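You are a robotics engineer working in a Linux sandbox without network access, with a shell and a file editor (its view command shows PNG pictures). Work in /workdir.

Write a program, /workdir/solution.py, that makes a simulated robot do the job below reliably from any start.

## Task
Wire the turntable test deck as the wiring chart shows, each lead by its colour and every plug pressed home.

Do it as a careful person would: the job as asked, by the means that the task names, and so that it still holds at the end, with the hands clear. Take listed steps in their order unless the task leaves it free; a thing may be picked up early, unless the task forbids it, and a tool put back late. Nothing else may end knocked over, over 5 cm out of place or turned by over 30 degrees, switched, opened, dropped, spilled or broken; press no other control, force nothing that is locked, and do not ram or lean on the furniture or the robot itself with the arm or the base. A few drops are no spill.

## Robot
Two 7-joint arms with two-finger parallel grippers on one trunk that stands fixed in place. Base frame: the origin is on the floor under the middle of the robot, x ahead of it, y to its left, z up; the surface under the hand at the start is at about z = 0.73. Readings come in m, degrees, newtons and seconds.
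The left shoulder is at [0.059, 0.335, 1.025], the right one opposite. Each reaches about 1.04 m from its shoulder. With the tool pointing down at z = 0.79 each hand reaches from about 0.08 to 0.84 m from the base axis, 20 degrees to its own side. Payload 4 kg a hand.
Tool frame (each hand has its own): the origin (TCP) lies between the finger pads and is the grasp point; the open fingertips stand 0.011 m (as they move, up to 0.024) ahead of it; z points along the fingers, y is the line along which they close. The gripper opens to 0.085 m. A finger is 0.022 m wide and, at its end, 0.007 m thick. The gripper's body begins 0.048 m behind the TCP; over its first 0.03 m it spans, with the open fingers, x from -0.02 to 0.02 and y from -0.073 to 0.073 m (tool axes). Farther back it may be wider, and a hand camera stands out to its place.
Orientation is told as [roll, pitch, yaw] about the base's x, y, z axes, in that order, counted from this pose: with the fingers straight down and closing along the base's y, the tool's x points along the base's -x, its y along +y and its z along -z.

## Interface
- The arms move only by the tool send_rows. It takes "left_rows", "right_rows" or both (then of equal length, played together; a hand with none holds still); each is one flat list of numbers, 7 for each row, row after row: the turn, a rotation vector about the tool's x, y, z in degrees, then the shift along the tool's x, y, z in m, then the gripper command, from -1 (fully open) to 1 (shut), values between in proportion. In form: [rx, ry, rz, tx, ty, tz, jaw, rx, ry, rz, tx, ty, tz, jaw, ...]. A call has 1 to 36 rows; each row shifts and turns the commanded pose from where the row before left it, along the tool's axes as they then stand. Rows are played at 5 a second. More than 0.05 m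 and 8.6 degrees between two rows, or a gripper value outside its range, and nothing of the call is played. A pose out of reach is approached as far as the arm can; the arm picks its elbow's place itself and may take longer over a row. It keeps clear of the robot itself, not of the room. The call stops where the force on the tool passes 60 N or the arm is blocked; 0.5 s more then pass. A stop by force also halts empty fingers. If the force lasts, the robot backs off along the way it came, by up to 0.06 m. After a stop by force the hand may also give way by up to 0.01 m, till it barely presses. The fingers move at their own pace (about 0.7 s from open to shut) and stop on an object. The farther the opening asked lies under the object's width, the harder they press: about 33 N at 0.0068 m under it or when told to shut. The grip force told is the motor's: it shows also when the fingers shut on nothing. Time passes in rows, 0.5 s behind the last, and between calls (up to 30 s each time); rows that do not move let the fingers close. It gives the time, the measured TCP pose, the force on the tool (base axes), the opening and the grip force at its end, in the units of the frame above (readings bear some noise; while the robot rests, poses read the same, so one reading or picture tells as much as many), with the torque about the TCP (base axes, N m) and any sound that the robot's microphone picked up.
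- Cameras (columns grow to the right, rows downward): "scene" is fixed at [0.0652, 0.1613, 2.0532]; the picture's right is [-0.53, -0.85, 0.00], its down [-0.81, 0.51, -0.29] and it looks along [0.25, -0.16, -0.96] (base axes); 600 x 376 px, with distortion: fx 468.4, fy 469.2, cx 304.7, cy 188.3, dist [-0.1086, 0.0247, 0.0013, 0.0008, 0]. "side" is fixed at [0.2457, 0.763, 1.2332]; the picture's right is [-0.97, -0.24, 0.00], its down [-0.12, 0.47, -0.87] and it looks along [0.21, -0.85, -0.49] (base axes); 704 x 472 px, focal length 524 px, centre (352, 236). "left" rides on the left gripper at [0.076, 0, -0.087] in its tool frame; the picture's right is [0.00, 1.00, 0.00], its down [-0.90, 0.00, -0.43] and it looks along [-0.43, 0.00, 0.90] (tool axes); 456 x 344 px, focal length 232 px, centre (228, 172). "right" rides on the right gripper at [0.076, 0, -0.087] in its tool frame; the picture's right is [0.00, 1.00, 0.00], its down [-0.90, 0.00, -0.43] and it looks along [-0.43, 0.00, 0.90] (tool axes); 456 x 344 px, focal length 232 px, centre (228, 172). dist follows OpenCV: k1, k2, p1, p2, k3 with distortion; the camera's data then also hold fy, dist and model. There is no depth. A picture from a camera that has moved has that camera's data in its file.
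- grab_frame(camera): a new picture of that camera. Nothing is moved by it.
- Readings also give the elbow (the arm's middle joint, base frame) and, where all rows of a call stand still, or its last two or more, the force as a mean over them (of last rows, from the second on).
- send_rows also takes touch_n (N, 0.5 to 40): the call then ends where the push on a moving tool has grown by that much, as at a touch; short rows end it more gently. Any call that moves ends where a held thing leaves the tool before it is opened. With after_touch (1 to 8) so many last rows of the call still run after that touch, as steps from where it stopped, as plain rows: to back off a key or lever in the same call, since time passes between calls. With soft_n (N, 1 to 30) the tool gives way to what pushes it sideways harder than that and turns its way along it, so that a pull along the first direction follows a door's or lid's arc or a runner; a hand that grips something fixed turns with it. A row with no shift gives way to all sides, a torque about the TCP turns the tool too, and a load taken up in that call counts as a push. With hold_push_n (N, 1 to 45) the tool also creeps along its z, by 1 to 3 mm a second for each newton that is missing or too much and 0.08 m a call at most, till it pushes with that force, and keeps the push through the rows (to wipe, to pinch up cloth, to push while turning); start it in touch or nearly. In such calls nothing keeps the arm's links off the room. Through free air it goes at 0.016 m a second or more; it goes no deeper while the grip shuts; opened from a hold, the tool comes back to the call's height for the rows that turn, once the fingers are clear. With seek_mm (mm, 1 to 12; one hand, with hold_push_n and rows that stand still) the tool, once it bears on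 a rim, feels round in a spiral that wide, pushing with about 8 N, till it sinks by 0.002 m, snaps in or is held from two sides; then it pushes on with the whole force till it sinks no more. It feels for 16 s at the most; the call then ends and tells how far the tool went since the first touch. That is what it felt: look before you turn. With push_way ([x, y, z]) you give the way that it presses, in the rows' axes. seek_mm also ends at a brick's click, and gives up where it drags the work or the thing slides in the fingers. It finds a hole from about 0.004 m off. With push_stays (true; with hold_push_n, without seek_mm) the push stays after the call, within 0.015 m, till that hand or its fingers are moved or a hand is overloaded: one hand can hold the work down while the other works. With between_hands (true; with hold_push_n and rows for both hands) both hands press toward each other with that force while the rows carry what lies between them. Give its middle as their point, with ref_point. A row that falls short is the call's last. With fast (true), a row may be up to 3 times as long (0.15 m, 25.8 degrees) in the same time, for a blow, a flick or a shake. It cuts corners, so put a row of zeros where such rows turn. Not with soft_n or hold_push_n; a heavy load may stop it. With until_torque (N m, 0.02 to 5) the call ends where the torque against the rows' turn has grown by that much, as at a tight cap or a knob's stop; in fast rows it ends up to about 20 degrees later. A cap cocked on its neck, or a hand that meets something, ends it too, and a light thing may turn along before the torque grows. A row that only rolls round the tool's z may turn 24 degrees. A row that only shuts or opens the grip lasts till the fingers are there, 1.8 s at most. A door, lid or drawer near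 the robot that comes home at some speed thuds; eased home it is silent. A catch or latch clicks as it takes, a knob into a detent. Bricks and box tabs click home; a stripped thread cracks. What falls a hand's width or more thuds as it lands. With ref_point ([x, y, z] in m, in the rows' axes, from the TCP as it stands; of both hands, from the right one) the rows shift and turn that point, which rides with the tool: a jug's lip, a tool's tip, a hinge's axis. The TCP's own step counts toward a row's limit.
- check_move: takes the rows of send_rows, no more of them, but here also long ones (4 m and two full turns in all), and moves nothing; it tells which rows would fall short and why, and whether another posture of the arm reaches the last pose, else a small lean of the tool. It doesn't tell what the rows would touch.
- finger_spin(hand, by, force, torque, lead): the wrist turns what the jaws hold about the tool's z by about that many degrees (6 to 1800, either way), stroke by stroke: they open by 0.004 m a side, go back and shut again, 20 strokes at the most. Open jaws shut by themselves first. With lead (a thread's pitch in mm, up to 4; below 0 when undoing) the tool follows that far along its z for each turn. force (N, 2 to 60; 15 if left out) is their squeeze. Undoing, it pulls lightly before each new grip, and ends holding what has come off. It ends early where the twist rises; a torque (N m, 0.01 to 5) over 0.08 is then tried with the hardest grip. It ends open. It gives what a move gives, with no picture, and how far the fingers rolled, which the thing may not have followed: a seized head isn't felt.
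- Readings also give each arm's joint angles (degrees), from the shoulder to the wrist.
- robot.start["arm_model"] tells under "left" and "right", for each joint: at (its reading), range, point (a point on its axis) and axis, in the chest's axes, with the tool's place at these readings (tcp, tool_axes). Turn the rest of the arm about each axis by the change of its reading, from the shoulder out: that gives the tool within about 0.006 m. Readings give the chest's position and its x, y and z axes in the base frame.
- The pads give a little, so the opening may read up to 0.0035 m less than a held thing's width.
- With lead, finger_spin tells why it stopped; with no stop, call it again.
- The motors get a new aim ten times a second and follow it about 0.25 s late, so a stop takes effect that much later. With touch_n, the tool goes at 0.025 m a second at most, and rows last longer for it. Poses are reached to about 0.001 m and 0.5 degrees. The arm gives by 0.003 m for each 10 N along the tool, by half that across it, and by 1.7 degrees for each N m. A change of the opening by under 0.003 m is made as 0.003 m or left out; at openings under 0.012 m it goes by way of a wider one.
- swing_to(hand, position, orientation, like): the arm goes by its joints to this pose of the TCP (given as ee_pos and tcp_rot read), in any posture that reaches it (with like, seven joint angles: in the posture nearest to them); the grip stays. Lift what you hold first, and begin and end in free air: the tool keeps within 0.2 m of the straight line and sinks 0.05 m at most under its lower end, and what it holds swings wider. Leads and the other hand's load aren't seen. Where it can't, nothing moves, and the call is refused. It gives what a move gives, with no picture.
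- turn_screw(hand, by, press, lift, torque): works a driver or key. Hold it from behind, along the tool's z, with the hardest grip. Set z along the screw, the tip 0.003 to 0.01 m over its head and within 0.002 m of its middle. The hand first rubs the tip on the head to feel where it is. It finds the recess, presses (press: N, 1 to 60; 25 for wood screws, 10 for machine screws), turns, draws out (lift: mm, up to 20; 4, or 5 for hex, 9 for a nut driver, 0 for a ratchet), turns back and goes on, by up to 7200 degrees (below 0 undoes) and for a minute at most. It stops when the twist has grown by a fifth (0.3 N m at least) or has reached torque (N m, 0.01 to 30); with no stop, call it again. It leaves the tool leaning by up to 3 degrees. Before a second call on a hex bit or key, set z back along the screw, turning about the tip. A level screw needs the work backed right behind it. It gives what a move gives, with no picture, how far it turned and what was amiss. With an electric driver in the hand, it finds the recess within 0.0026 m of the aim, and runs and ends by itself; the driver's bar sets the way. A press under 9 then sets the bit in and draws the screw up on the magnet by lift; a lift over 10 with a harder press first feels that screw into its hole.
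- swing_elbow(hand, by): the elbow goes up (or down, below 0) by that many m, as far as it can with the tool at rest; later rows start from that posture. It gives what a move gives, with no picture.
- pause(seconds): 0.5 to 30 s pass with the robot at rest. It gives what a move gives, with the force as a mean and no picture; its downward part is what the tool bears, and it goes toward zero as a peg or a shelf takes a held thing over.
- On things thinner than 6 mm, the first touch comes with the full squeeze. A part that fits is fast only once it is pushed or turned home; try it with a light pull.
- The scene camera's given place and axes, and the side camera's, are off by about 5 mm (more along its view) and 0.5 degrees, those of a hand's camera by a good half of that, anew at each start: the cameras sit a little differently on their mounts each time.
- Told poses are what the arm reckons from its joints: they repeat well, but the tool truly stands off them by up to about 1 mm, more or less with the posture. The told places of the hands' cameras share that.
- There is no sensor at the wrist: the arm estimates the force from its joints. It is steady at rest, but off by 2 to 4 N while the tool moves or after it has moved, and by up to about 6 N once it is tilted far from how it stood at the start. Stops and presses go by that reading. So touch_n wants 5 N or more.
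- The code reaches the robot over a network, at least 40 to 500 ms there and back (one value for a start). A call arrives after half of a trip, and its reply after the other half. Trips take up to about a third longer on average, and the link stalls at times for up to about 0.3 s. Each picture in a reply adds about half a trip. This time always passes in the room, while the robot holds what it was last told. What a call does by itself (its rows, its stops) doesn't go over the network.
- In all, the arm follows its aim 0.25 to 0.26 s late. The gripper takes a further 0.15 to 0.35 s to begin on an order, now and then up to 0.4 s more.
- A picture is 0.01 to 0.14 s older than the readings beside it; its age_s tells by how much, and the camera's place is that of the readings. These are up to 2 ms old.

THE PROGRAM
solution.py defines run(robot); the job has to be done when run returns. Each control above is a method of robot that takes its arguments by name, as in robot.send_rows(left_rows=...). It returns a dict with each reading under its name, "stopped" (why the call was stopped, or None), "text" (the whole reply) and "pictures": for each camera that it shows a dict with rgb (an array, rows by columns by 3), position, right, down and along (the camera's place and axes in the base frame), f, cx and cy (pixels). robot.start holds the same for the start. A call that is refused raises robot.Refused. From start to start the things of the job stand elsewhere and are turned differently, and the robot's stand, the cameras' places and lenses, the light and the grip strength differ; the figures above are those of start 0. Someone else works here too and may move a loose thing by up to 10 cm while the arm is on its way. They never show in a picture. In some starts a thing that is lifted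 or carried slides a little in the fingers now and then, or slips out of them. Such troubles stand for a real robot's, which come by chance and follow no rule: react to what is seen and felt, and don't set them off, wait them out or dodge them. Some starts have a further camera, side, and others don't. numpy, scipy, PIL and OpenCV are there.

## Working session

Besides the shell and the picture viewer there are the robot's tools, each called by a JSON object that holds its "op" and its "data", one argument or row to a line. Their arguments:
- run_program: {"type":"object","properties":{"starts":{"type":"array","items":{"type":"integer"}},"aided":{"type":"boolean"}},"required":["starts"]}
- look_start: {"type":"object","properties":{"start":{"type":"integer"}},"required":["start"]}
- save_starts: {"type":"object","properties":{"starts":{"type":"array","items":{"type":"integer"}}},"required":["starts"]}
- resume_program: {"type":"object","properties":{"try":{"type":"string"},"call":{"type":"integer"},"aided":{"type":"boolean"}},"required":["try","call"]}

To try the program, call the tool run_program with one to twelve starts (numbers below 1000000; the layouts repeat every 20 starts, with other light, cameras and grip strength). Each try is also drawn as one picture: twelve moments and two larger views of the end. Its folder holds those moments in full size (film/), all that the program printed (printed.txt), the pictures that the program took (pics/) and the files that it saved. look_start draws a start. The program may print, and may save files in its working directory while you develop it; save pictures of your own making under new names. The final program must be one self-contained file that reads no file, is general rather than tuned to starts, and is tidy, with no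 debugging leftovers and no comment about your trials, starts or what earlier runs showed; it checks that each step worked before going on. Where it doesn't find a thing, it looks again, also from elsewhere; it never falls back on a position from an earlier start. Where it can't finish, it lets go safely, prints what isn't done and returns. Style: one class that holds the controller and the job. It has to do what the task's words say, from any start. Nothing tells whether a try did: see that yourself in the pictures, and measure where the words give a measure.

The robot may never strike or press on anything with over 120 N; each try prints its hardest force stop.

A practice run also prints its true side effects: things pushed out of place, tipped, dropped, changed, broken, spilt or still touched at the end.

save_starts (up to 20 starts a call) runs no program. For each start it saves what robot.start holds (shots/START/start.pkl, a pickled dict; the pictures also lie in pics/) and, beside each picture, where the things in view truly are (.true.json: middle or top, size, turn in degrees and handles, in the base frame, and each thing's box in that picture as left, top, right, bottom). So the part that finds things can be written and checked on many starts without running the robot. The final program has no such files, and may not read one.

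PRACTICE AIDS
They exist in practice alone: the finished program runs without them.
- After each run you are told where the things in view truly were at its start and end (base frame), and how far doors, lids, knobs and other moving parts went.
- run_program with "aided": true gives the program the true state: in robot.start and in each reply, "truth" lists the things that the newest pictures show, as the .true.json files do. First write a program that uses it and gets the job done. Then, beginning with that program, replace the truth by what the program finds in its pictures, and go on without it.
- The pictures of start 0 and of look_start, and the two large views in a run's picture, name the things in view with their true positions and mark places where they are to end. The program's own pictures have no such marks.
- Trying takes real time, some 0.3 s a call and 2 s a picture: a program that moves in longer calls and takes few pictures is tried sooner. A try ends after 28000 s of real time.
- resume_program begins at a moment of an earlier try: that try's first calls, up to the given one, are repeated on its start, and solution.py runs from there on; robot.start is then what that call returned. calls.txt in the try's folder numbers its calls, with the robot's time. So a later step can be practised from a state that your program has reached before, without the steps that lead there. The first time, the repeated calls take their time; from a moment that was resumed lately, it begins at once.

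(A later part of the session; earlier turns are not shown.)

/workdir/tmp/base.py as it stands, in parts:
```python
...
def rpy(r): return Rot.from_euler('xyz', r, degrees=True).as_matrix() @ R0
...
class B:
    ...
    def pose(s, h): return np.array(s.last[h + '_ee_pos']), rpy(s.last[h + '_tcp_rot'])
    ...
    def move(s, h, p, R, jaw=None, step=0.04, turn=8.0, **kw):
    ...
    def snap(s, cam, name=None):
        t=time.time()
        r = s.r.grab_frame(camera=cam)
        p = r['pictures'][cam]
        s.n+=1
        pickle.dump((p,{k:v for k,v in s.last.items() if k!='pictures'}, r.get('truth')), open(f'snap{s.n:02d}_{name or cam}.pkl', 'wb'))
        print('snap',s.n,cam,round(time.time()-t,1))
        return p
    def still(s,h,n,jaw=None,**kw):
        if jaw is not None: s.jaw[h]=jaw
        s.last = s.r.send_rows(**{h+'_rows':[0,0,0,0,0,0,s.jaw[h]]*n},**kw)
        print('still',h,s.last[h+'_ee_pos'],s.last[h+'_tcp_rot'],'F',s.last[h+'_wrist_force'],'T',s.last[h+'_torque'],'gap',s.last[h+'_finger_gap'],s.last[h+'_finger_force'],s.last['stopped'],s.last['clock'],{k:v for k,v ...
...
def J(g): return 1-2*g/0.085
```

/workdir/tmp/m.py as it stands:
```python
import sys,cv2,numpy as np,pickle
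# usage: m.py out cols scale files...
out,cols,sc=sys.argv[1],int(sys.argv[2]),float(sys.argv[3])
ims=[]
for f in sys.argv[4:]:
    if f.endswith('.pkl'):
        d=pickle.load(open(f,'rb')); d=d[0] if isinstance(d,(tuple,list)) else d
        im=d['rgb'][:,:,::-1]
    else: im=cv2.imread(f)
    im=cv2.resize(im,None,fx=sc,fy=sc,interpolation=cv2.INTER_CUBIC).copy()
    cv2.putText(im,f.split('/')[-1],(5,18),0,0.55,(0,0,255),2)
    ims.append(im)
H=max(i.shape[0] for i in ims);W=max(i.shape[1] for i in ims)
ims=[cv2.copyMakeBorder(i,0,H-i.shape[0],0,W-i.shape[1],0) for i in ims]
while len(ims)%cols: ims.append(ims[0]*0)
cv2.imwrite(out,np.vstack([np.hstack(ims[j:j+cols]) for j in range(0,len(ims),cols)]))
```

```bash
cd /workdir; R=runs/004_start0; head -22 $R/printed.txt; python3 tmp/m.py tmp/a.png 3 1.4 $R/snap03* $R/snap04* $R/snap06* $R/snap08* $R/snap10* $R/snap13* $R/snap12* $R/snap14*;  python3 tmp/m.py tmp/b.png 2 1.2 $R/snap05* $R/snap07* $R/snap09* $R/snap11*
```

```text
move right [ 0.4  -0.35  1.  ] err [-1.2  0.   0.4] [ 0.1 -0.2  0. ] F [0.3, 1.1, 2.0] gap 0.0851 0.1 J [-61.7, 24.5, -79.2, 106.1, 25.6, 70.6, 154.7] None [] 0.9 1.7
move left [0.3052 0.0677 0.8157] err [-0.7  0.  -0.4] [-0.   0.   0.1] F [1.0, -1.5, -0.1] gap 0.0353 0.0 J [9.2, 58.5, -34.4, 88.4, 1.3, 75.5, 138.4] None [] 1.2 4.3
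move left [0.3052 0.0677 0.7657] err [ 0.6 -0.7  0.6] [-0.1 -0.   0.2] F [0.4, 0.1, 1.0] gap 0.0353 0.1 J [9.9, 64.0, -33.1, 87.7, 3.4, 71.2, 139.4] None [] 0.6 5.5
snap 1 left 0.7
move left [0.3052 0.0677 0.7557] err [ 0.   0.7 -0.1] [-0.1 -0.1 -0.3] F [0.7, -0.8, 1.3] gap 0.0353 0.1 J [10.2, 65.0, -32.8, 87.7, 4.1, 70.4, 139.7] None [] 0.6 7.2
still left [0.3051, 0.0681, 0.756] [-0.1, 44.9, 1.6] F [0.7, -0.8, 1.4] T [-0.01, 0.04, -0.18] gap 0.0353 0.1 None 8.3 {}
snap 2 left 0.5
still left [0.3051, 0.0681, 0.756] [-0.1, 44.9, 1.6] F [0.7, -0.8, 1.4] T [0.01, 0.03, -0.19] gap 0.0119 32.6 None 10.8 {}
snap 3 left 0.8
move left [0.3052 0.0677 0.8057] err [0.2 0.3 0.2] [0.1 0.1 0.2] F [0.5, -0.7, 0.1] gap 0.0119 32.8 J [9.0, 59.9, -34.8, 88.1, 2.3, 74.9, 137.9] None [] 1.6 12.5
snap 4 left 0.6
snap 5 side 1.4
yellow plug [([0.284, 0.11, 0.736], -92.0, 90), ([0.287, 0.067, 0.785], -88.0, 90)]
tip [ 1.23345238e-02 -5.01308597e-18  4.02634560e-02] [ 7.07106781e-01 -1.75078055e-16  7.07106781e-01]
move left [0.3303 0.03   0.9072] err [-0.7 -1.1  0.2] [-0.2 -0.  -0.1] F [0.6, 0.1, -2.3] gap 0.0119 32.5 J [98.9, 24.6, 24.2, 131.5, 69.8, 36.4, 40.4] None [] 4.1 16.9
snap 6 left 0.7
snap 7 side 0.9
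move left [ 0.5063 -0.082   0.8542] err [ 0.5  0.3 -1.5] [ 0.4 -0.2  0. ] F [0.0, 0.2, -1.1] gap 0.0119 32.7 J [74.4, 44.9, 20.5, 101.7, 65.4, 27.6, 60.3] None [] 3.9 20.6
snap 8 left 0.8
snap 9 side 1.1
move left [ 0.5063 -0.082   0.7992] err [-0.4  0.   0.4] [-0.   0.1  0.1] F [1.5, 0.1, -0.4] gap 0.0119 32.8 J [78.0, 52.3, 26.4, 102.5, 70.2, 20.5, 49.6] None [] 2.3 23.3
still left [0.5059, -0.0821, 0.8] [-0.1, -44.9, 0.1] F [1.3, -0.1, -0.5] T [0.15, 0.12, 0.04] gap 0.0119 33.0 None 24.4 {}
```

View /workdir/tmp/a.png

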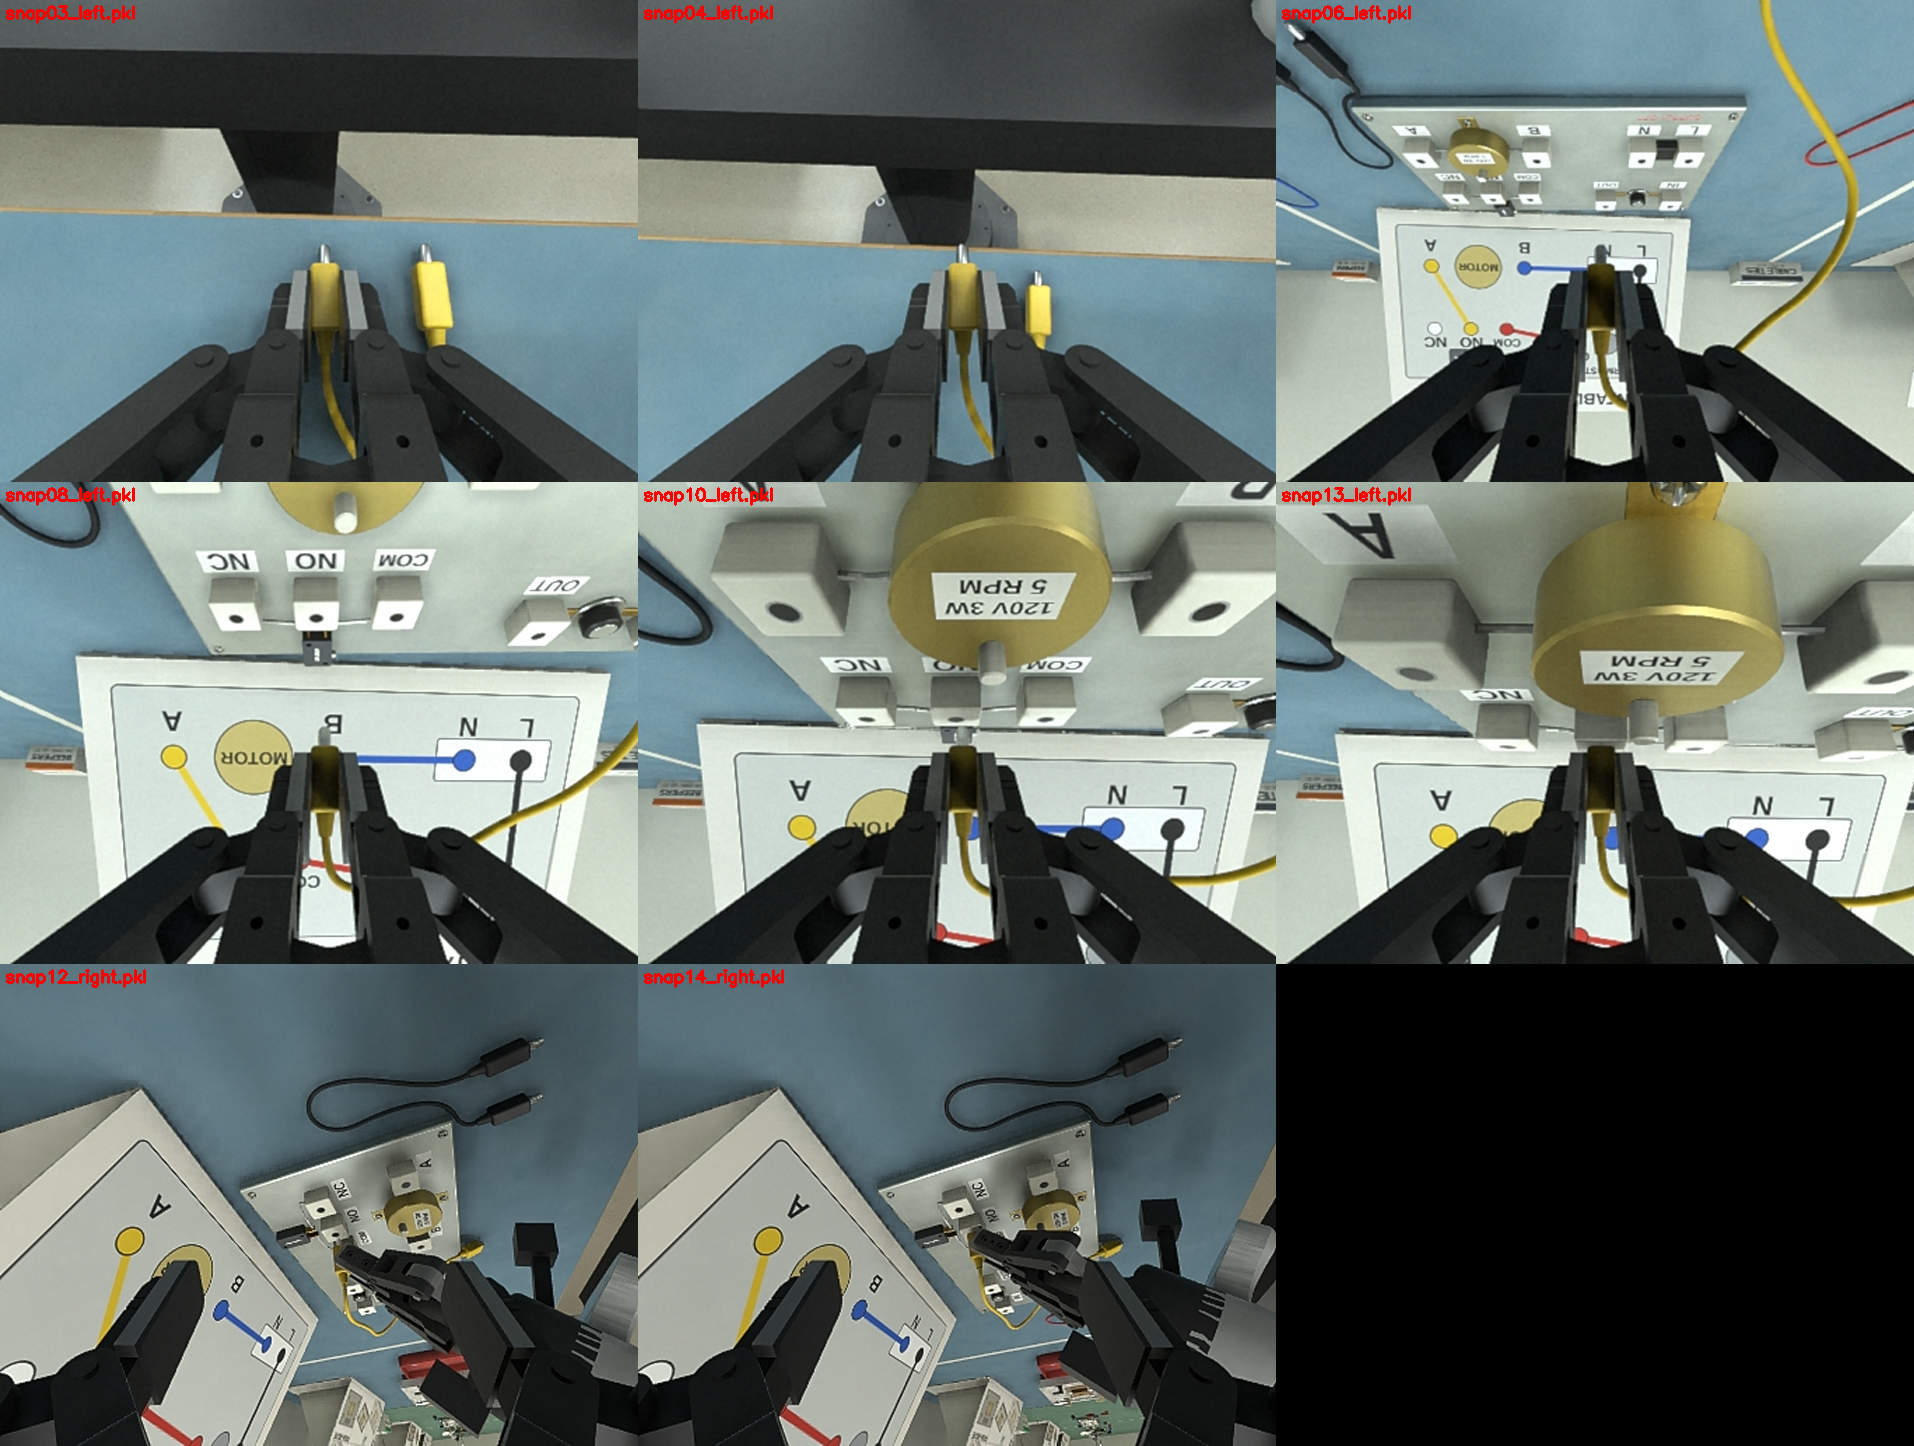

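View /workdir/tmp/b.png

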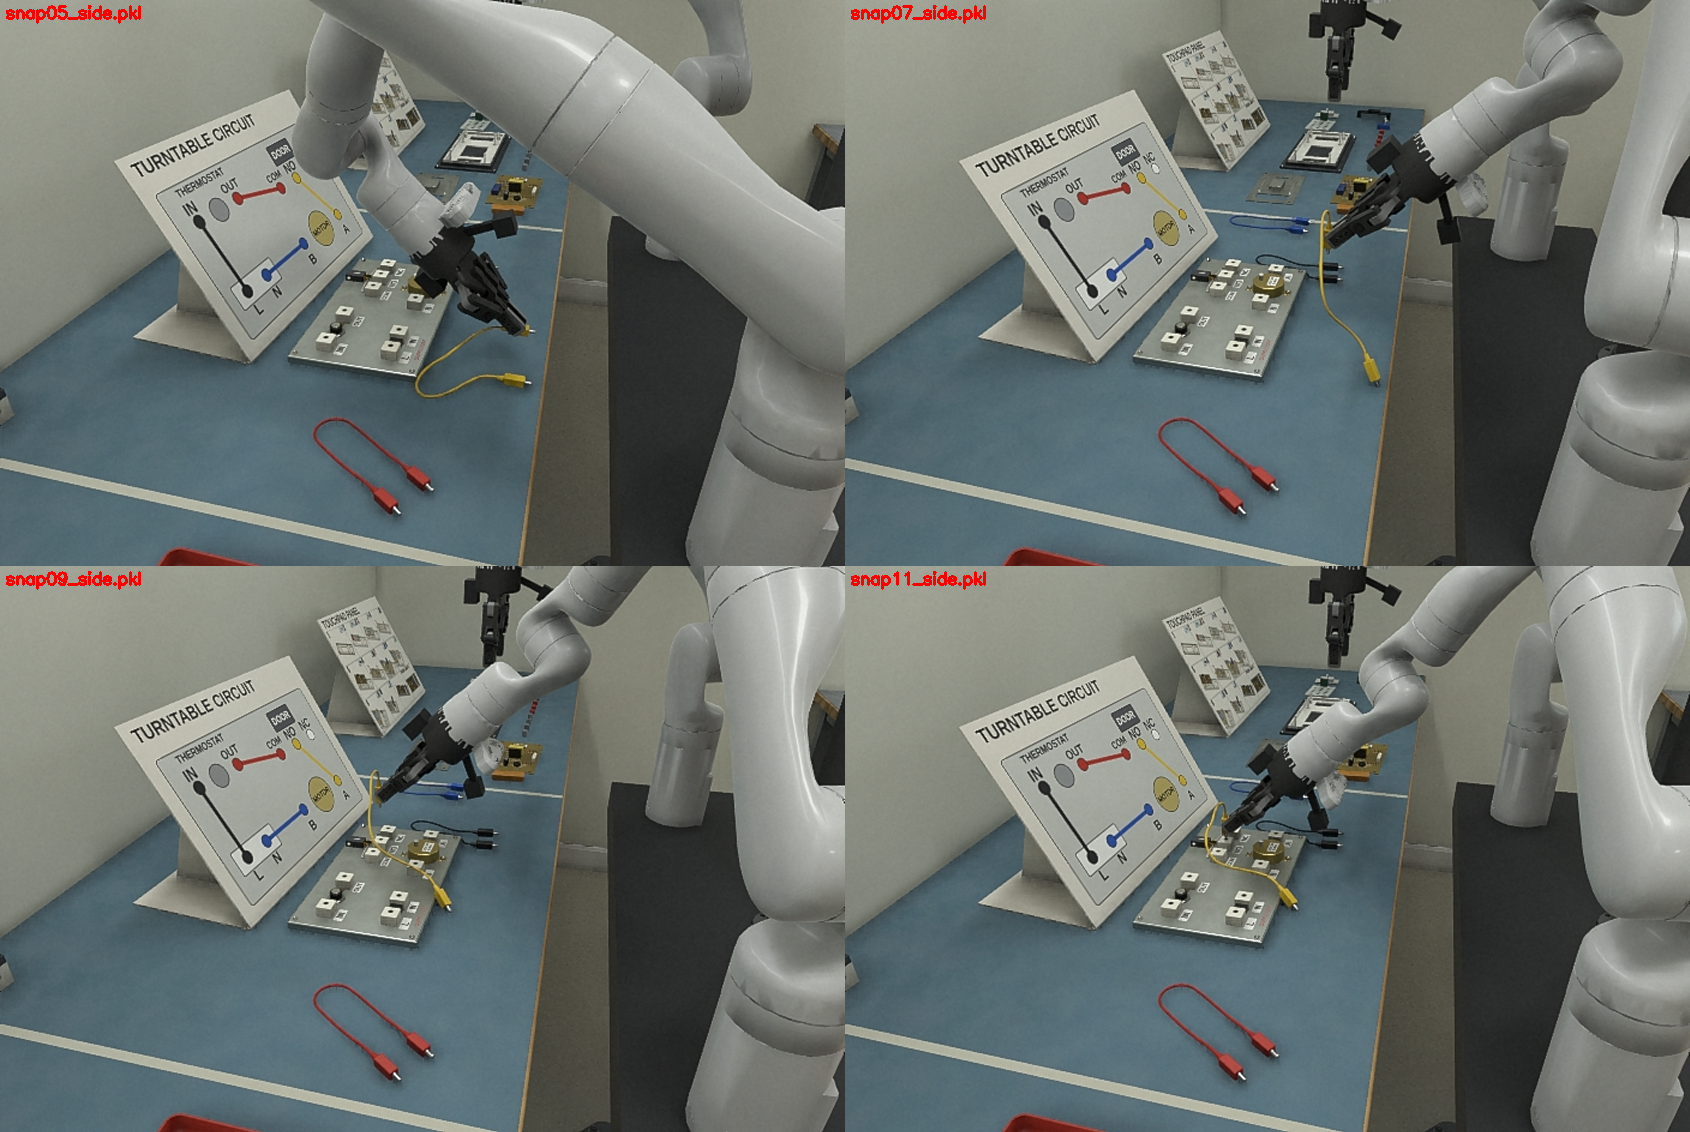

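```bash
cd /workdir; cat tmp/base.py > solution.py; cat >> solution.py <<'E'
def run(robot):
    b = B(robot)
    b.move('right', [0.40,-0.35,1.0], rpy([0,0,0]))
    b.move('left', [0.36,0.33,0.86], rpy([0,0,14]),J(0.012))
    b.still('left',3)
    b.snap('side'); b.snap('left')
    b.move('left', [0.36,0.33,0.86], rpy([0,0,104]),J(0.03))
    b.still('left',3)
    b.snap('side'); b.snap('left')
    b.move('left', [0.36,0.33,0.86], rpy([0,0,194]),J(0.085))
    b.still('left',3)
    b.snap('side')
    b.move('left', [0.36,0.33,0.86], rpy([0,0,284]),J(0.012))
    b.still('left',3)
    b.snap('side')
    t=time.time()
    r=robot.check_move(left_rows=[0,0,90,0,0,0,1, 0,45,0,0.1,0,0,1, 0,0,0,0.0,1.0,0,1]); print(r, time.time()-t)
    r=robot.check_move(left_rows=[0,0,-90,0,0,0,1]); print(r, time.time()-t)
    r=robot.check_move(left_rows=[0,0,90,0,0,0,1]); print(r, time.time()-t)
    r=robot.swing_to(hand='left',position=[0.36,0.33,0.95],orientation=[0,0,0],like=[-6.8, 24.3, -34.4, 78.3, 13.6, 81.5, 152.7]); print(r['text'], time.time()-t)
E
```

```text
(no output)
```

{"op": "run_program", "data": {
  "starts": [0]
}}

```text
start 0: the program ran to its end; ended at 35 s after 19 calls; force stops 0; side effects: none; picture: runs/005_start0/film.png
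truly, at the start (base frame, m): black lead middle [0.45, -0.186, 0.733]; black plug middle [0.364, -0.149, 0.736], turned -83.0 degrees; black plug middle [0.369, -0.193, 0.736], turned -83.0 degrees; red lead middle [0.45, 0.271, 0.733]; red plug middle [0.386, 0.34, 0.736], turned -124.0 degrees; red plug middle [0.362, 0.303, 0.736], turned -124.0 degrees; yellow lead middle [0.364, 0.123, 0.733]; yellow plug middle [0.284, 0.111, 0.736], turned -88.0 degrees; yellow plug middle [0.286, 0.067, 0.736], turned -88.0 degrees; blue lead middle [0.546, -0.353, 0.733]; blue plug middle [0.456, -0.325, 0.736], turned -94.0 degrees; blue plug middle [0.454, -0.369, 0.736], turned -94.0 degrees; wiring chart middle [0.711, -0.06, 0.863], turned -95.0 degrees; display lens middle [0.369, -0.45, 0.737], turned -85.0 degrees; scrap tray middle [0.469, 0.515, 0.742], turned -90.0 degrees
truly, at the end (base frame, m): black lead middle [0.45, -0.186, 0.733]; black plug middle [0.364, -0.149, 0.736], turned -83.0 degrees; black plug middle [0.369, -0.193, 0.736], turned -83.0 degrees; red lead middle [0.45, 0.271, 0.733]; red plug middle [0.386, 0.34, 0.736], turned -124.0 degrees; red plug middle [0.362, 0.303, 0.736], turned -124.0 degrees; yellow lead middle [0.364, 0.123, 0.733]; yellow plug middle [0.284, 0.111, 0.736], turned -88.0 degrees; yellow plug middle [0.286, 0.067, 0.736], turned -88.0 degrees; blue lead middle [0.546, -0.353, 0.733]; blue plug middle [0.456, -0.325, 0.736], turned -94.0 degrees; blue plug middle [0.454, -0.369, 0.736], turned -94.0 degrees; display lens middle [0.369, -0.45, 0.737], turned -85.0 degrees; scrap tray middle [0.469, 0.515, 0.742], turned -90.0 degrees; circuit board middle [0.369, -0.585, 0.742], turned -92.0 degrees; backing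 plate middle [0.554, -0.555, 0.736], turned -88.0 degrees
.0 J [-22.6, 19.3, -27.8, 127.8, 15.3, 35.9, 149.7] None [] 1.1 3.9
still left [0.36, 0.3297, 0.8598] [0.1, 0.0, 14.0] F [0.8, -0.7, -0.2] T [0.07, 0.28, 0.08] gap 0.0119 0.0 None 5.2 {}
snap 1 side 1.0
snap 2 left 0.4
move left [0.36 0.33 0.86] err [ 0.3  0.4 -0.4] [-0.   0.1  0.1] F [0.3, -0.3, -0.2] gap 0.0301 0.1 J [-4.9, 17.0, -5.6, 128.3, 2.9, 34.9, 73.1] None [] 1.5 9.1
still left [0.3601, 0.3299, 0.8596] [0.1, 0.0, 103.9] F [0.3, -0.4, -0.2] T [0.02, -0.01, 0.08] gap 0.0301 0.0 None 10.4 {}
snap 3 side 0.6
snap 4 left 0.4
move left [0.36 0.33 0.86] err [ 0.  -0.5 -0.4] [-0.2 -0.   0. ] F [1.5, -0.5, -0.6] gap 0.0851 0.0 J [14.1, 16.8, 17.8, 129.1, -9.3, 35.1, -3.4] None [] 1.4 14.3
still left [0.36, 0.3296, 0.8596] [0.2, 0.0, -165.9] F [1.5, -0.4, -0.5] T [0.03, 0.31, 0.16] gap 0.0851 0.0 None 15.6 {}
snap 5 side 1.0
move left [0.36 0.33 0.86] err [ 0.2 -0.2 -0.2] [-0.1 -0.2 -0.1] F [-0.1, -0.2, -0.8] gap 0.0119 0.1 J [32.0, 19.1, 40.6, 129.9, -20.9, 37.0, -80.1] None [] 1.4 19.1
still left [0.3603, 0.3298, 0.8598] [0.2, -0.1, -76.3] F [0.0, -0.3, -0.7] T [0.08, 0.1, 0.04] gap 0.0119 0.0 None 20.5 {}
snap 6 side 0.8
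{'stopped': None, 'text': 'left hand would fall short: row 2, 3 (row 2: joint 4 at its end (1 is at the shoulder); short by 0.038 m and 17.0 degrees; no clear posture reaches the last pose from here)', 'left hand would fall short': 'row 2, 3 (row 2: joint 4 at its end (1 is at the shoulder); short by 0.038 m and 17.0 degrees; no clear posture reaches the last pose from here)', 'pictures': {}} 0.6160156726837158
{'stopped': None, 'text': 'every row is in reach', 'every row is in reach': '', 'pictures': {}} 0.7562527656555176
{'stopped': None, 'text': 'every row is in reach', 'every row is in reach': '', 'pictures': {}} 0.8961577415466309
clock: 34.8
left_ee_pos: [0.3598, 0.3304, 0.9499]
left_tcp_rot: [-0.1, 0.2, 0.0]
left_wrist_force: [-0.3, -1.0, 0.0]
left_torque: [0.07, -0.05, 0.08]
left_finger_gap: 0.0119
left_finger_force: 0.0
left_joint angles: [-47.2, 11.9, -54.0, 118.3, 11.5, 55.4, 167.2]
left_elbow: [0.1103, 0.395, 1.438]
right_ee_pos: [0.3995, -0.3496, 0.9998]
right_tcp_rot: [0.1, -0.2, 0.0]
right_wrist_force: [0.6, 1.4, 2.0]
right_torque: [0.03, 0.04, 0.19]
right_finger_gap: 0.0851
right_finger_force: 0.0
right_joint angles: [-61.3, 24.6, -79.0, 106.0, 25.7, 70.7, 154.4]
right_elbow: [0.132, -0.484, 1.4101]
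chest position: [-0.0001, -0.0, 1.0248]
chest axes: [[1.0, 0.0, 0.0], [0.0, 1.0, 0.0], [0.0, 0.0, 1.0]] 6.631832599639893
```

```bash
cd /workdir; cat > tmp/prof.py <<'E'
import pickle,numpy as np,cv2,sys
sys.path.insert(0,'tmp'); from base import *
ims=[]
for n,ax in ((1,0),(3,1),(5,0),(6,1)):
    p,l,_=pickle.load(open(f'runs/005_start0/snap{n:02d}_side.pkl','rb'))
    t=np.array(l['left_ee_pos']);R=rpy(l['left_tcp_rot'])
    a,z=np.meshgrid(np.arange(-120,120,0.5)/1000,np.arange(-330,50,0.5)/1000)
    X=t+a[...,None]*R[:,ax]+z[...,None]*R[:,2]-p['position']
    d=X@p['along'];u=p['cx']+p['f']*(X@p['right'])/d;v=p['cy']+p['f']*(X@p['down'])/d
    im=cv2.remap(p['rgb'][:,:,::-1],u.astype('f4')-.5,v.astype('f4')-.5,cv2.INTER_CUBIC)
    im=(255*(im/255.)**0.6).astype('u1').copy()
    for k in range(-120,120,20):
        cv2.line(im,((k+120)*2,0),((k+120)*2,759),(0,0,255) if k==0 else (0,160,255),1); cv2.putText(im,str(k),((k+120)*2,750),0,0.35,(0,0,255))
    for k in range(-320,50,20):
        cv2.line(im,(0,(k+330)*2),(479,(k+330)*2),(0,0,255) if k==0 else (0,160,255),1); cv2.putText(im,str(k),(0,(k+330)*2),0,0.35,(0,0,255))
    ims.append(im)
cv2.imwrite('tmp/a.png',np.hstack(ims))
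E
python3 tmp/prof.py
```

```text
(no output)
```

View /workdir/tmp/a.png

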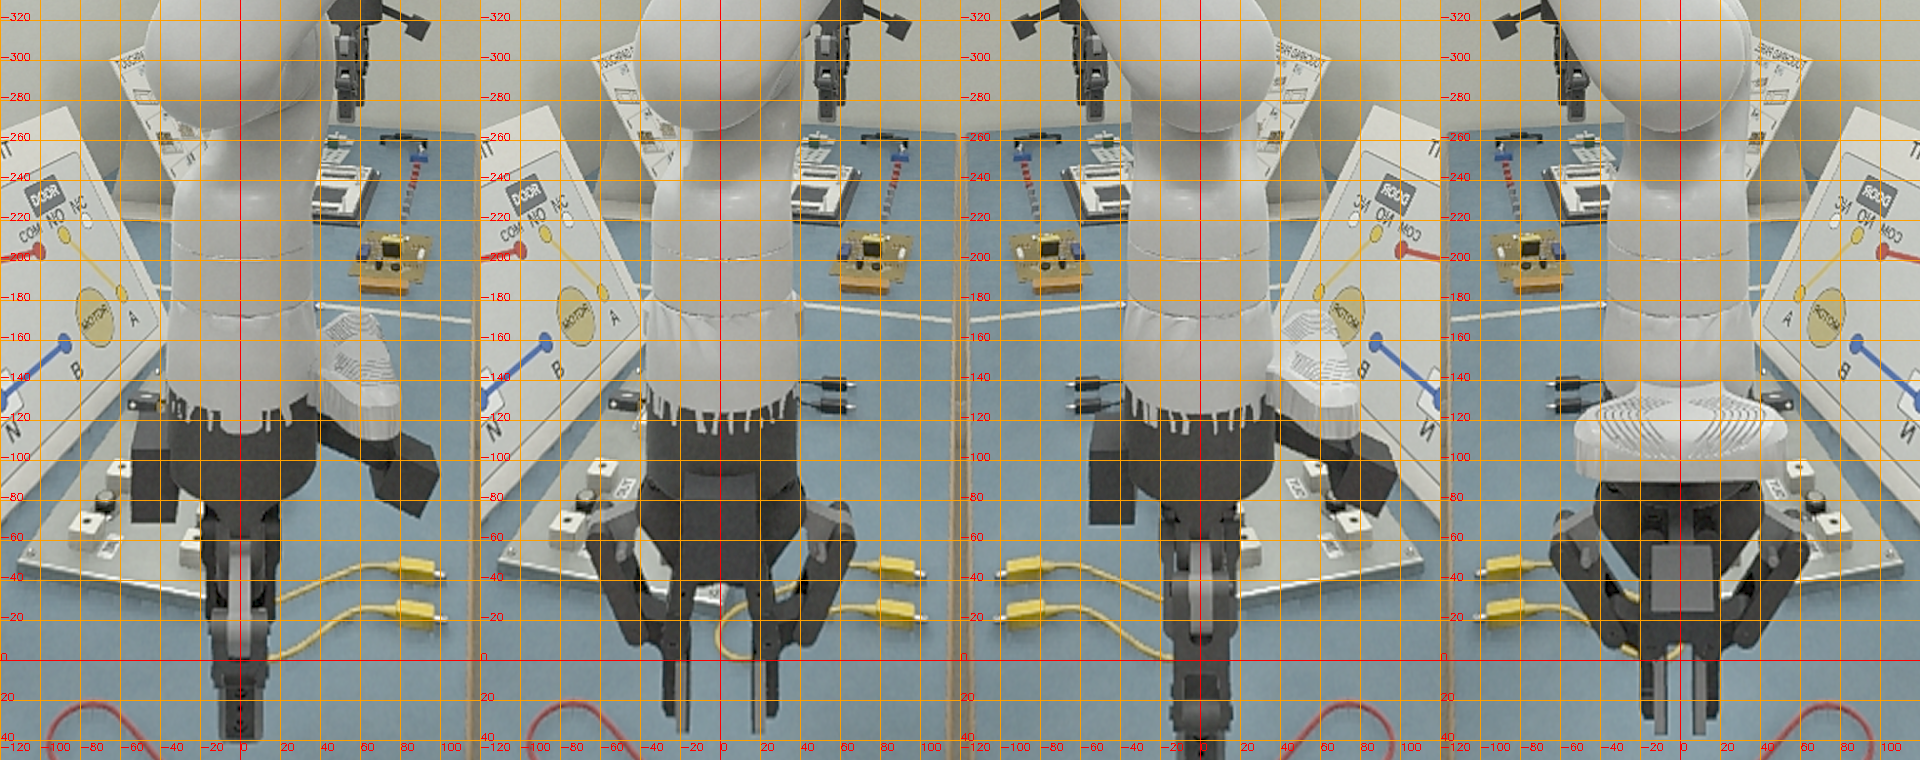

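```bash
cd /workdir; cat > tmp/kin.py <<'E'
import pickle,numpy as np,sys,time
sys.path.insert(0,'tmp'); from base import *
import cv2
st=pickle.load(open('shots/0/start.pkl','rb'))
class Arm:
    def __init__(s,st,h):
        m=st['arm_model'][h]; C=np.array(st['chest axes']).T; o=np.array(st['chest position'])
        s.q0=np.radians(m['at']); s.pt=np.array(m['point'])@C.T+o; s.ax=np.array(m['axis'])@C.T; s.ax/=np.linalg.norm(s.ax,axis=1)[:,None]
        s.p0=C@m['tcp']+o; s.R0=C@np.array(m['tool_axes']).T; s.lim=np.radians(m['range'])
    def fk(s,q):
        R=np.eye(3);t=np.zeros(3);P=np.zeros((7,3));A=np.zeros((7,3))
        for i in range(7):
            P[i]=R@s.pt[i]+t;A[i]=R@s.ax[i]
            R=R@cv2.Rodrigues(s.ax[i]*(q[i]-s.q0[i]))[0]; t=P[i]-R@s.pt[i]
        return R@s.p0+t,R@s.R0,P,A
    def step(s,q,p,R,w,k,rest):
        for it in range(3):
            p1,R1,P,A=s.fk(q)
            e=np.r_[p-p1,cv2.Rodrigues(R@R1.T)[0].ravel()]
            Jm=np.vstack([np.cross(A,p1-P).T,A.T])
            Ji=(w[:,None]*Jm.T)@np.linalg.inv(Jm@(w[:,None]*Jm.T)+1e-5*np.eye(6))
            d=k*(rest-q) if it==0 else np.zeros(7)
            q=q+Ji@(e-Jm@d)+d
        return q
    def follow(s,q,p,R,w,k,rest,step=0.04):
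        p0,Ra,_,_=s.fk(q); rv=Rot.from_matrix(Ra.T@R).as_rotvec()
        n=int(max(1,np.ceil(np.linalg.norm(p-p0)/step),np.ceil(np.degrees(np.linalg.norm(rv))/8)))
        for i in range(1,n+3):
            f=min(1,i/n)
            q=s.step(q,p0+(p-p0)*f,Ra@Rot.from_rotvec(rv*f).as_matrix(),w,k,rest)
        return q
if __name__=='__main__':
  a=Arm(st,'left')
  seqs=[[([0.45,0,0.95],[0,20,0],[18.6,48.4,-34.3,60.6,10.7,91.0,132.5]),([0.47,0,0.85],[0,10,0],[19.4,49.9,-31.3,75.4,18.0,68.0,129.5]),([0.47,0.07,0.81],[0,0,0],[15.5,43.1,-26.5,96.1,24.7,46.5,127.3]),([0.47,-0.09,0.81],[0,0,0],[33.1,54.1,-25.8,71.4,24.0,60.2,118.2]),([0.4,-0.09,0.82],[0,-30,0],[74.2,40.8,12.4,104.2,42.2,29.0,78.3]),([0.4,0.07,0.82],[0,-30,0],[83.5,35.5,39.5,131.2,62.8,2.4,64.2]),([0.31,0.09,0.8],[0,0,0],[27.5,31.8,-22.0,123.5,24.7,28.7,111.6]),([0.3,0.09,0.78],[0,45,0],[6.4,62.8,-37.0,90.4,7.5,72.6,138.0])],
  [([0.3052,0.0677,0.8157],[0,45,2],[9.2,58.5,-34.4,88.4,1.3,75.5,138.4]),([0.3303,0.03,0.9072],[0,-45,0],[98.9,24.6,24.2,131.5,69.8,36.4,40.4]),([0.5063,-0.082,0.8542],[0,-45,0],[74.4,44.9,20.5,101.7,65.4,27.6,60.3]),([0.5063,-0.082,0.7992],[0,-45,0],[78.0,52.3,26.4,102.5,70.2,20.5,49.6])],
  [([0.36,0.33,0.86],[0,0,14],[-22.6,19.3,-27.8,127.8,15.3,35.9,149.7]),([0.36,0.33,0.86],[0,0,104],[-4.9,17.0,-5.6,128.3,2.9,34.9,73.1]),([0.36,0.33,0.86],[0,0,194],[14.1,16.8,17.8,129.1,-9.3,35.1,-3.4]),([0.36,0.33,0.86],[0,0,284],[32.0,19.1,40.6,129.9,-20.9,37.0,-80.1])]]
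  for k in (0,0.03):
    print('k',k)
    for seq in seqs:
      q=a.q0.copy()
      for p,r,Jt in seq:
        q=a.follow(q,np.array(p),rpy(r),np.ones(7),k,a.q0)
        print(np.round(np.degrees(q)-Jt), np.round((a.fk(np.radians(Jt))[0]-p)*1000,1), np.round(a.fk(np.radians(Jt))[2][3],2))
      print()
E
python3 tmp/kin.py
```

```text
k 0
[ 0.  0.  0.  0. -0. -0.  0.] [1.3 0.7 1.7] [0.36 0.24 1.31]
[ 0. -0.  1. -0. -1.  0.  1.] [-1.5 -0.1 -1.7] [0.36 0.23 1.3 ]
[ 0.  0.  0. -0.  0.  0. -0.] [0.8 0.6 0.9] [0.34 0.26 1.33]
[ 0. -1.  1.  1. -1. -1.  1.] [-0.  -1.  -1.9] [0.35 0.15 1.27]
[ -6.   0. -10.  -1.   9.   5.  -7.] [0.2 1.4 0.7] [0.14 0.07 1.34]
[ -8.  -3. -11.  -1.  21.   7. -20.] [-2.1  0.6  0.2] [0.09 0.08 1.36]
[-1.  0. -1.  0.  0.  0. -0.] [ 0.7 -0.8 -0.1] [0.26 0.23 1.38]
[ 0. -0.  1.  0. -1. -0.  1.] [0.7 0.2 0.8] [0.43 0.3  1.22]

[ 0.  0.  0. -0.  0.  0.  0.] [-0.7  0.4 -0.2] [0.41 0.28 1.25]
[-19.  -1. -25.  -1.   5.  10.  -5.] [-0.8 -0.7  0.2] [0.04 0.15 1.41]
[-11.  -1. -17.  -0.  11.   9.  -6.] [ 0.1  0.5 -1.6] [0.15 0.04 1.32]
[-12.  -2. -19.  -1.  14.  13.  -7.] [-0.8  0.4 -0.3] [0.14 0.   1.28]

[ 0. -0.  0. -0. -0.  0.  0.] [ 0.3 -0.1 -0.1] [0.18 0.39 1.42]
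[ 1. -0.  1.  0. -1. -0.  1.] [ 0.1  0.7 -0.1] [0.18 0.35 1.43]
[ 0.  0.  0. -0.  0.  0. -0.] [ 0.3 -0.2  0. ] [0.18 0.31 1.43]
[ 1.  0.  1. -0. -0.  1.  0.] [-0.5  0.5 -0.3] [0.18 0.26 1.42]

k 0.03
[ 0.  0.  1.  0. -0. -0.  0.] [1.3 0.7 1.7] [0.36 0.24 1.31]
[ 1. -0.  1. -0. -1.  0.  1.] [-1.5 -0.1 -1.7] [0.36 0.23 1.3 ]
[ 1. -0.  1. -0. -0. -0. -0.] [0.8 0.6 0.9] [0.34 0.26 1.33]
[ 0. -1.  1.  1. -1. -1.  1.] [-0.  -1.  -1.9] [0.35 0.15 1.27]
[ -6.   0. -10.  -1.   9.   5.  -7.] [0.2 1.4 0.7] [0.14 0.07 1.34]
[-12.  -3. -16.  -1.  23.   9. -21.] [-2.1  0.6  0.2] [0.09 0.08 1.36]
[-1.  0. -1.  0.  1.  0. -1.] [ 0.7 -0.8 -0.1] [0.26 0.23 1.38]
[ 1. -0.  1.  0. -1. -0.  1.] [0.7 0.2 0.8] [0.43 0.3  1.22]

[ 0. -0.  0. -0. -0.  0.  0.] [-0.7  0.4 -0.2] [0.41 0.28 1.25]
[-24.  -1. -31.  -1.   6.  12.  -5.] [-0.8 -0.7  0.2] [0.04 0.15 1.41]
[-19.  -1. -29.  -1.  17.  17.  -9.] [ 0.1  0.5 -1.6] [0.15 0.04 1.32]
[-23.  -2. -36.  -1.  21.  24.  -8.] [-0.8  0.4 -0.3] [0.14 0.   1.28]

[ 0. -0.  0. -0. -0.  0.  0.] [ 0.3 -0.1 -0.1] [0.18 0.39 1.42]
[ 2. -0.  2.  0. -1. -0.  1.] [ 0.1  0.7 -0.1] [0.18 0.35 1.43]
[ 1.  0.  1. -0. -0.  0.  0.] [ 0.3 -0.2  0. ] [0.18 0.31 1.43]
[ 4.  1.  5. -0. -3.  1.  3.] [-0.5  0.5 -0.3] [0.18 0.26 1.42]
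```

```bash
cd /workdir; cat > solution.py <<'E'
import numpy as np, cv2, pickle, time
from scipy.spatial.transform import Rotation as Rot
R0 = np.diag([-1.0, 1.0, -1.0])
CAM=np.array([0.076,0,-0.087])
def rot(q): return Rot.from_euler('yz', q[3:5], degrees=True).as_matrix() @ R0
class B:
    def __init__(s, robot):
        s.r=robot; s.last=robot.start; s.jaw={'left':-1,'right':-1}; s.n=0; s.pose={}; s.cmd={}
        for h in s.jaw:
            s.cmd[h]=s.meas(h); s.pose[h]=np.r_[s.cmd[h][0],0,0]
    def meas(s,h): return np.array(s.last[h+'_ee_pos']), Rot.from_euler('xyz',s.last[h+'_tcp_rot'],degrees=True).as_matrix()@R0
    def move(s,h,*ways):
        rows=[]
        for w in ways:
            w=np.array(w,float); a=s.pose[h]; d=w-a
            n=int(max(1,np.ceil(np.linalg.norm(d[:3])/0.04),np.ceil(np.hypot(d[3],d[4])/7.5)))
            for i in range(1,n+1):
                q=a+d*i/n; p,R=s.cmd[h]; R1=rot(q)
                rows.append([*np.degrees(Rot.from_matrix(R.T@R1).as_rotvec()),*(R.T@(q[:3]-p)),s.jaw[h]]); s.cmd[h]=(q[:3],R1)
            s.pose[h]=w
        rows.append([0]*6+[s.jaw[h]])
        for k in range(0,len(rows),36):
            s.last=s.r.send_rows(**{h+'_rows':[float(v) for r in rows[k:k+36] for v in r]})
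        p,R=s.meas(h)
        print(h,np.round(w,3),'err',np.round((p-w[:3])*1e3,1),np.round(np.degrees(Rot.from_matrix(R@rot(w).T).as_rotvec()),1),s.last[h+'_joint angles'],s.last['stopped'],s.last['clock'])
    def view(s,t,pitch,yaw,d):
        R=rot([0,0,0,pitch,yaw]); a=np.radians(12)
        return np.r_[np.array(t)-R@(CAM+d*np.array([-np.sin(a),0,np.cos(a)])),pitch,yaw]
    def snap(s,cam,name):
        r=s.r.grab_frame(camera=cam)
        pickle.dump((r['pictures'][cam],{k:v for k,v in s.last.items() if k!='pictures'},r.get('truth')),open(f'{cam}_{name}.pkl','wb'))
def run(robot):
    b=B(robot)
    D=[0.49,0,0.757]
    for h,g in (('left',1),('right',-1)): b.move(h,[0.49,0.2*g,1.04,20,0])
    for h,g in (('left',1),('right',-1)): b.snap(h,'survey')
    b.move('right',[0.33,-0.52,1.05,0,-45])
    for h,g in (('left',1),('right',-1)):
        b.move(h,b.view(D,10,0,0.36)); b.snap(h,'top')
        if h=='left':
            b.move(h,[0.42,0.0,1.05,-35,0]); b.snap(h,'chart')
        for i,(pi,ya,d) in enumerate(((15,0,0.22),(-25,0,0.22),(-10,70,0.24),(-5,140,0.24))):
            b.move(h,b.view(D,pi,ya*g,d)); b.snap(h,f'c{i}')
        b.move(h,[0.33,0.52*g,1.05,0,45*g])
    b.snap('scene','end')
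E
```

```text
(no output)
```

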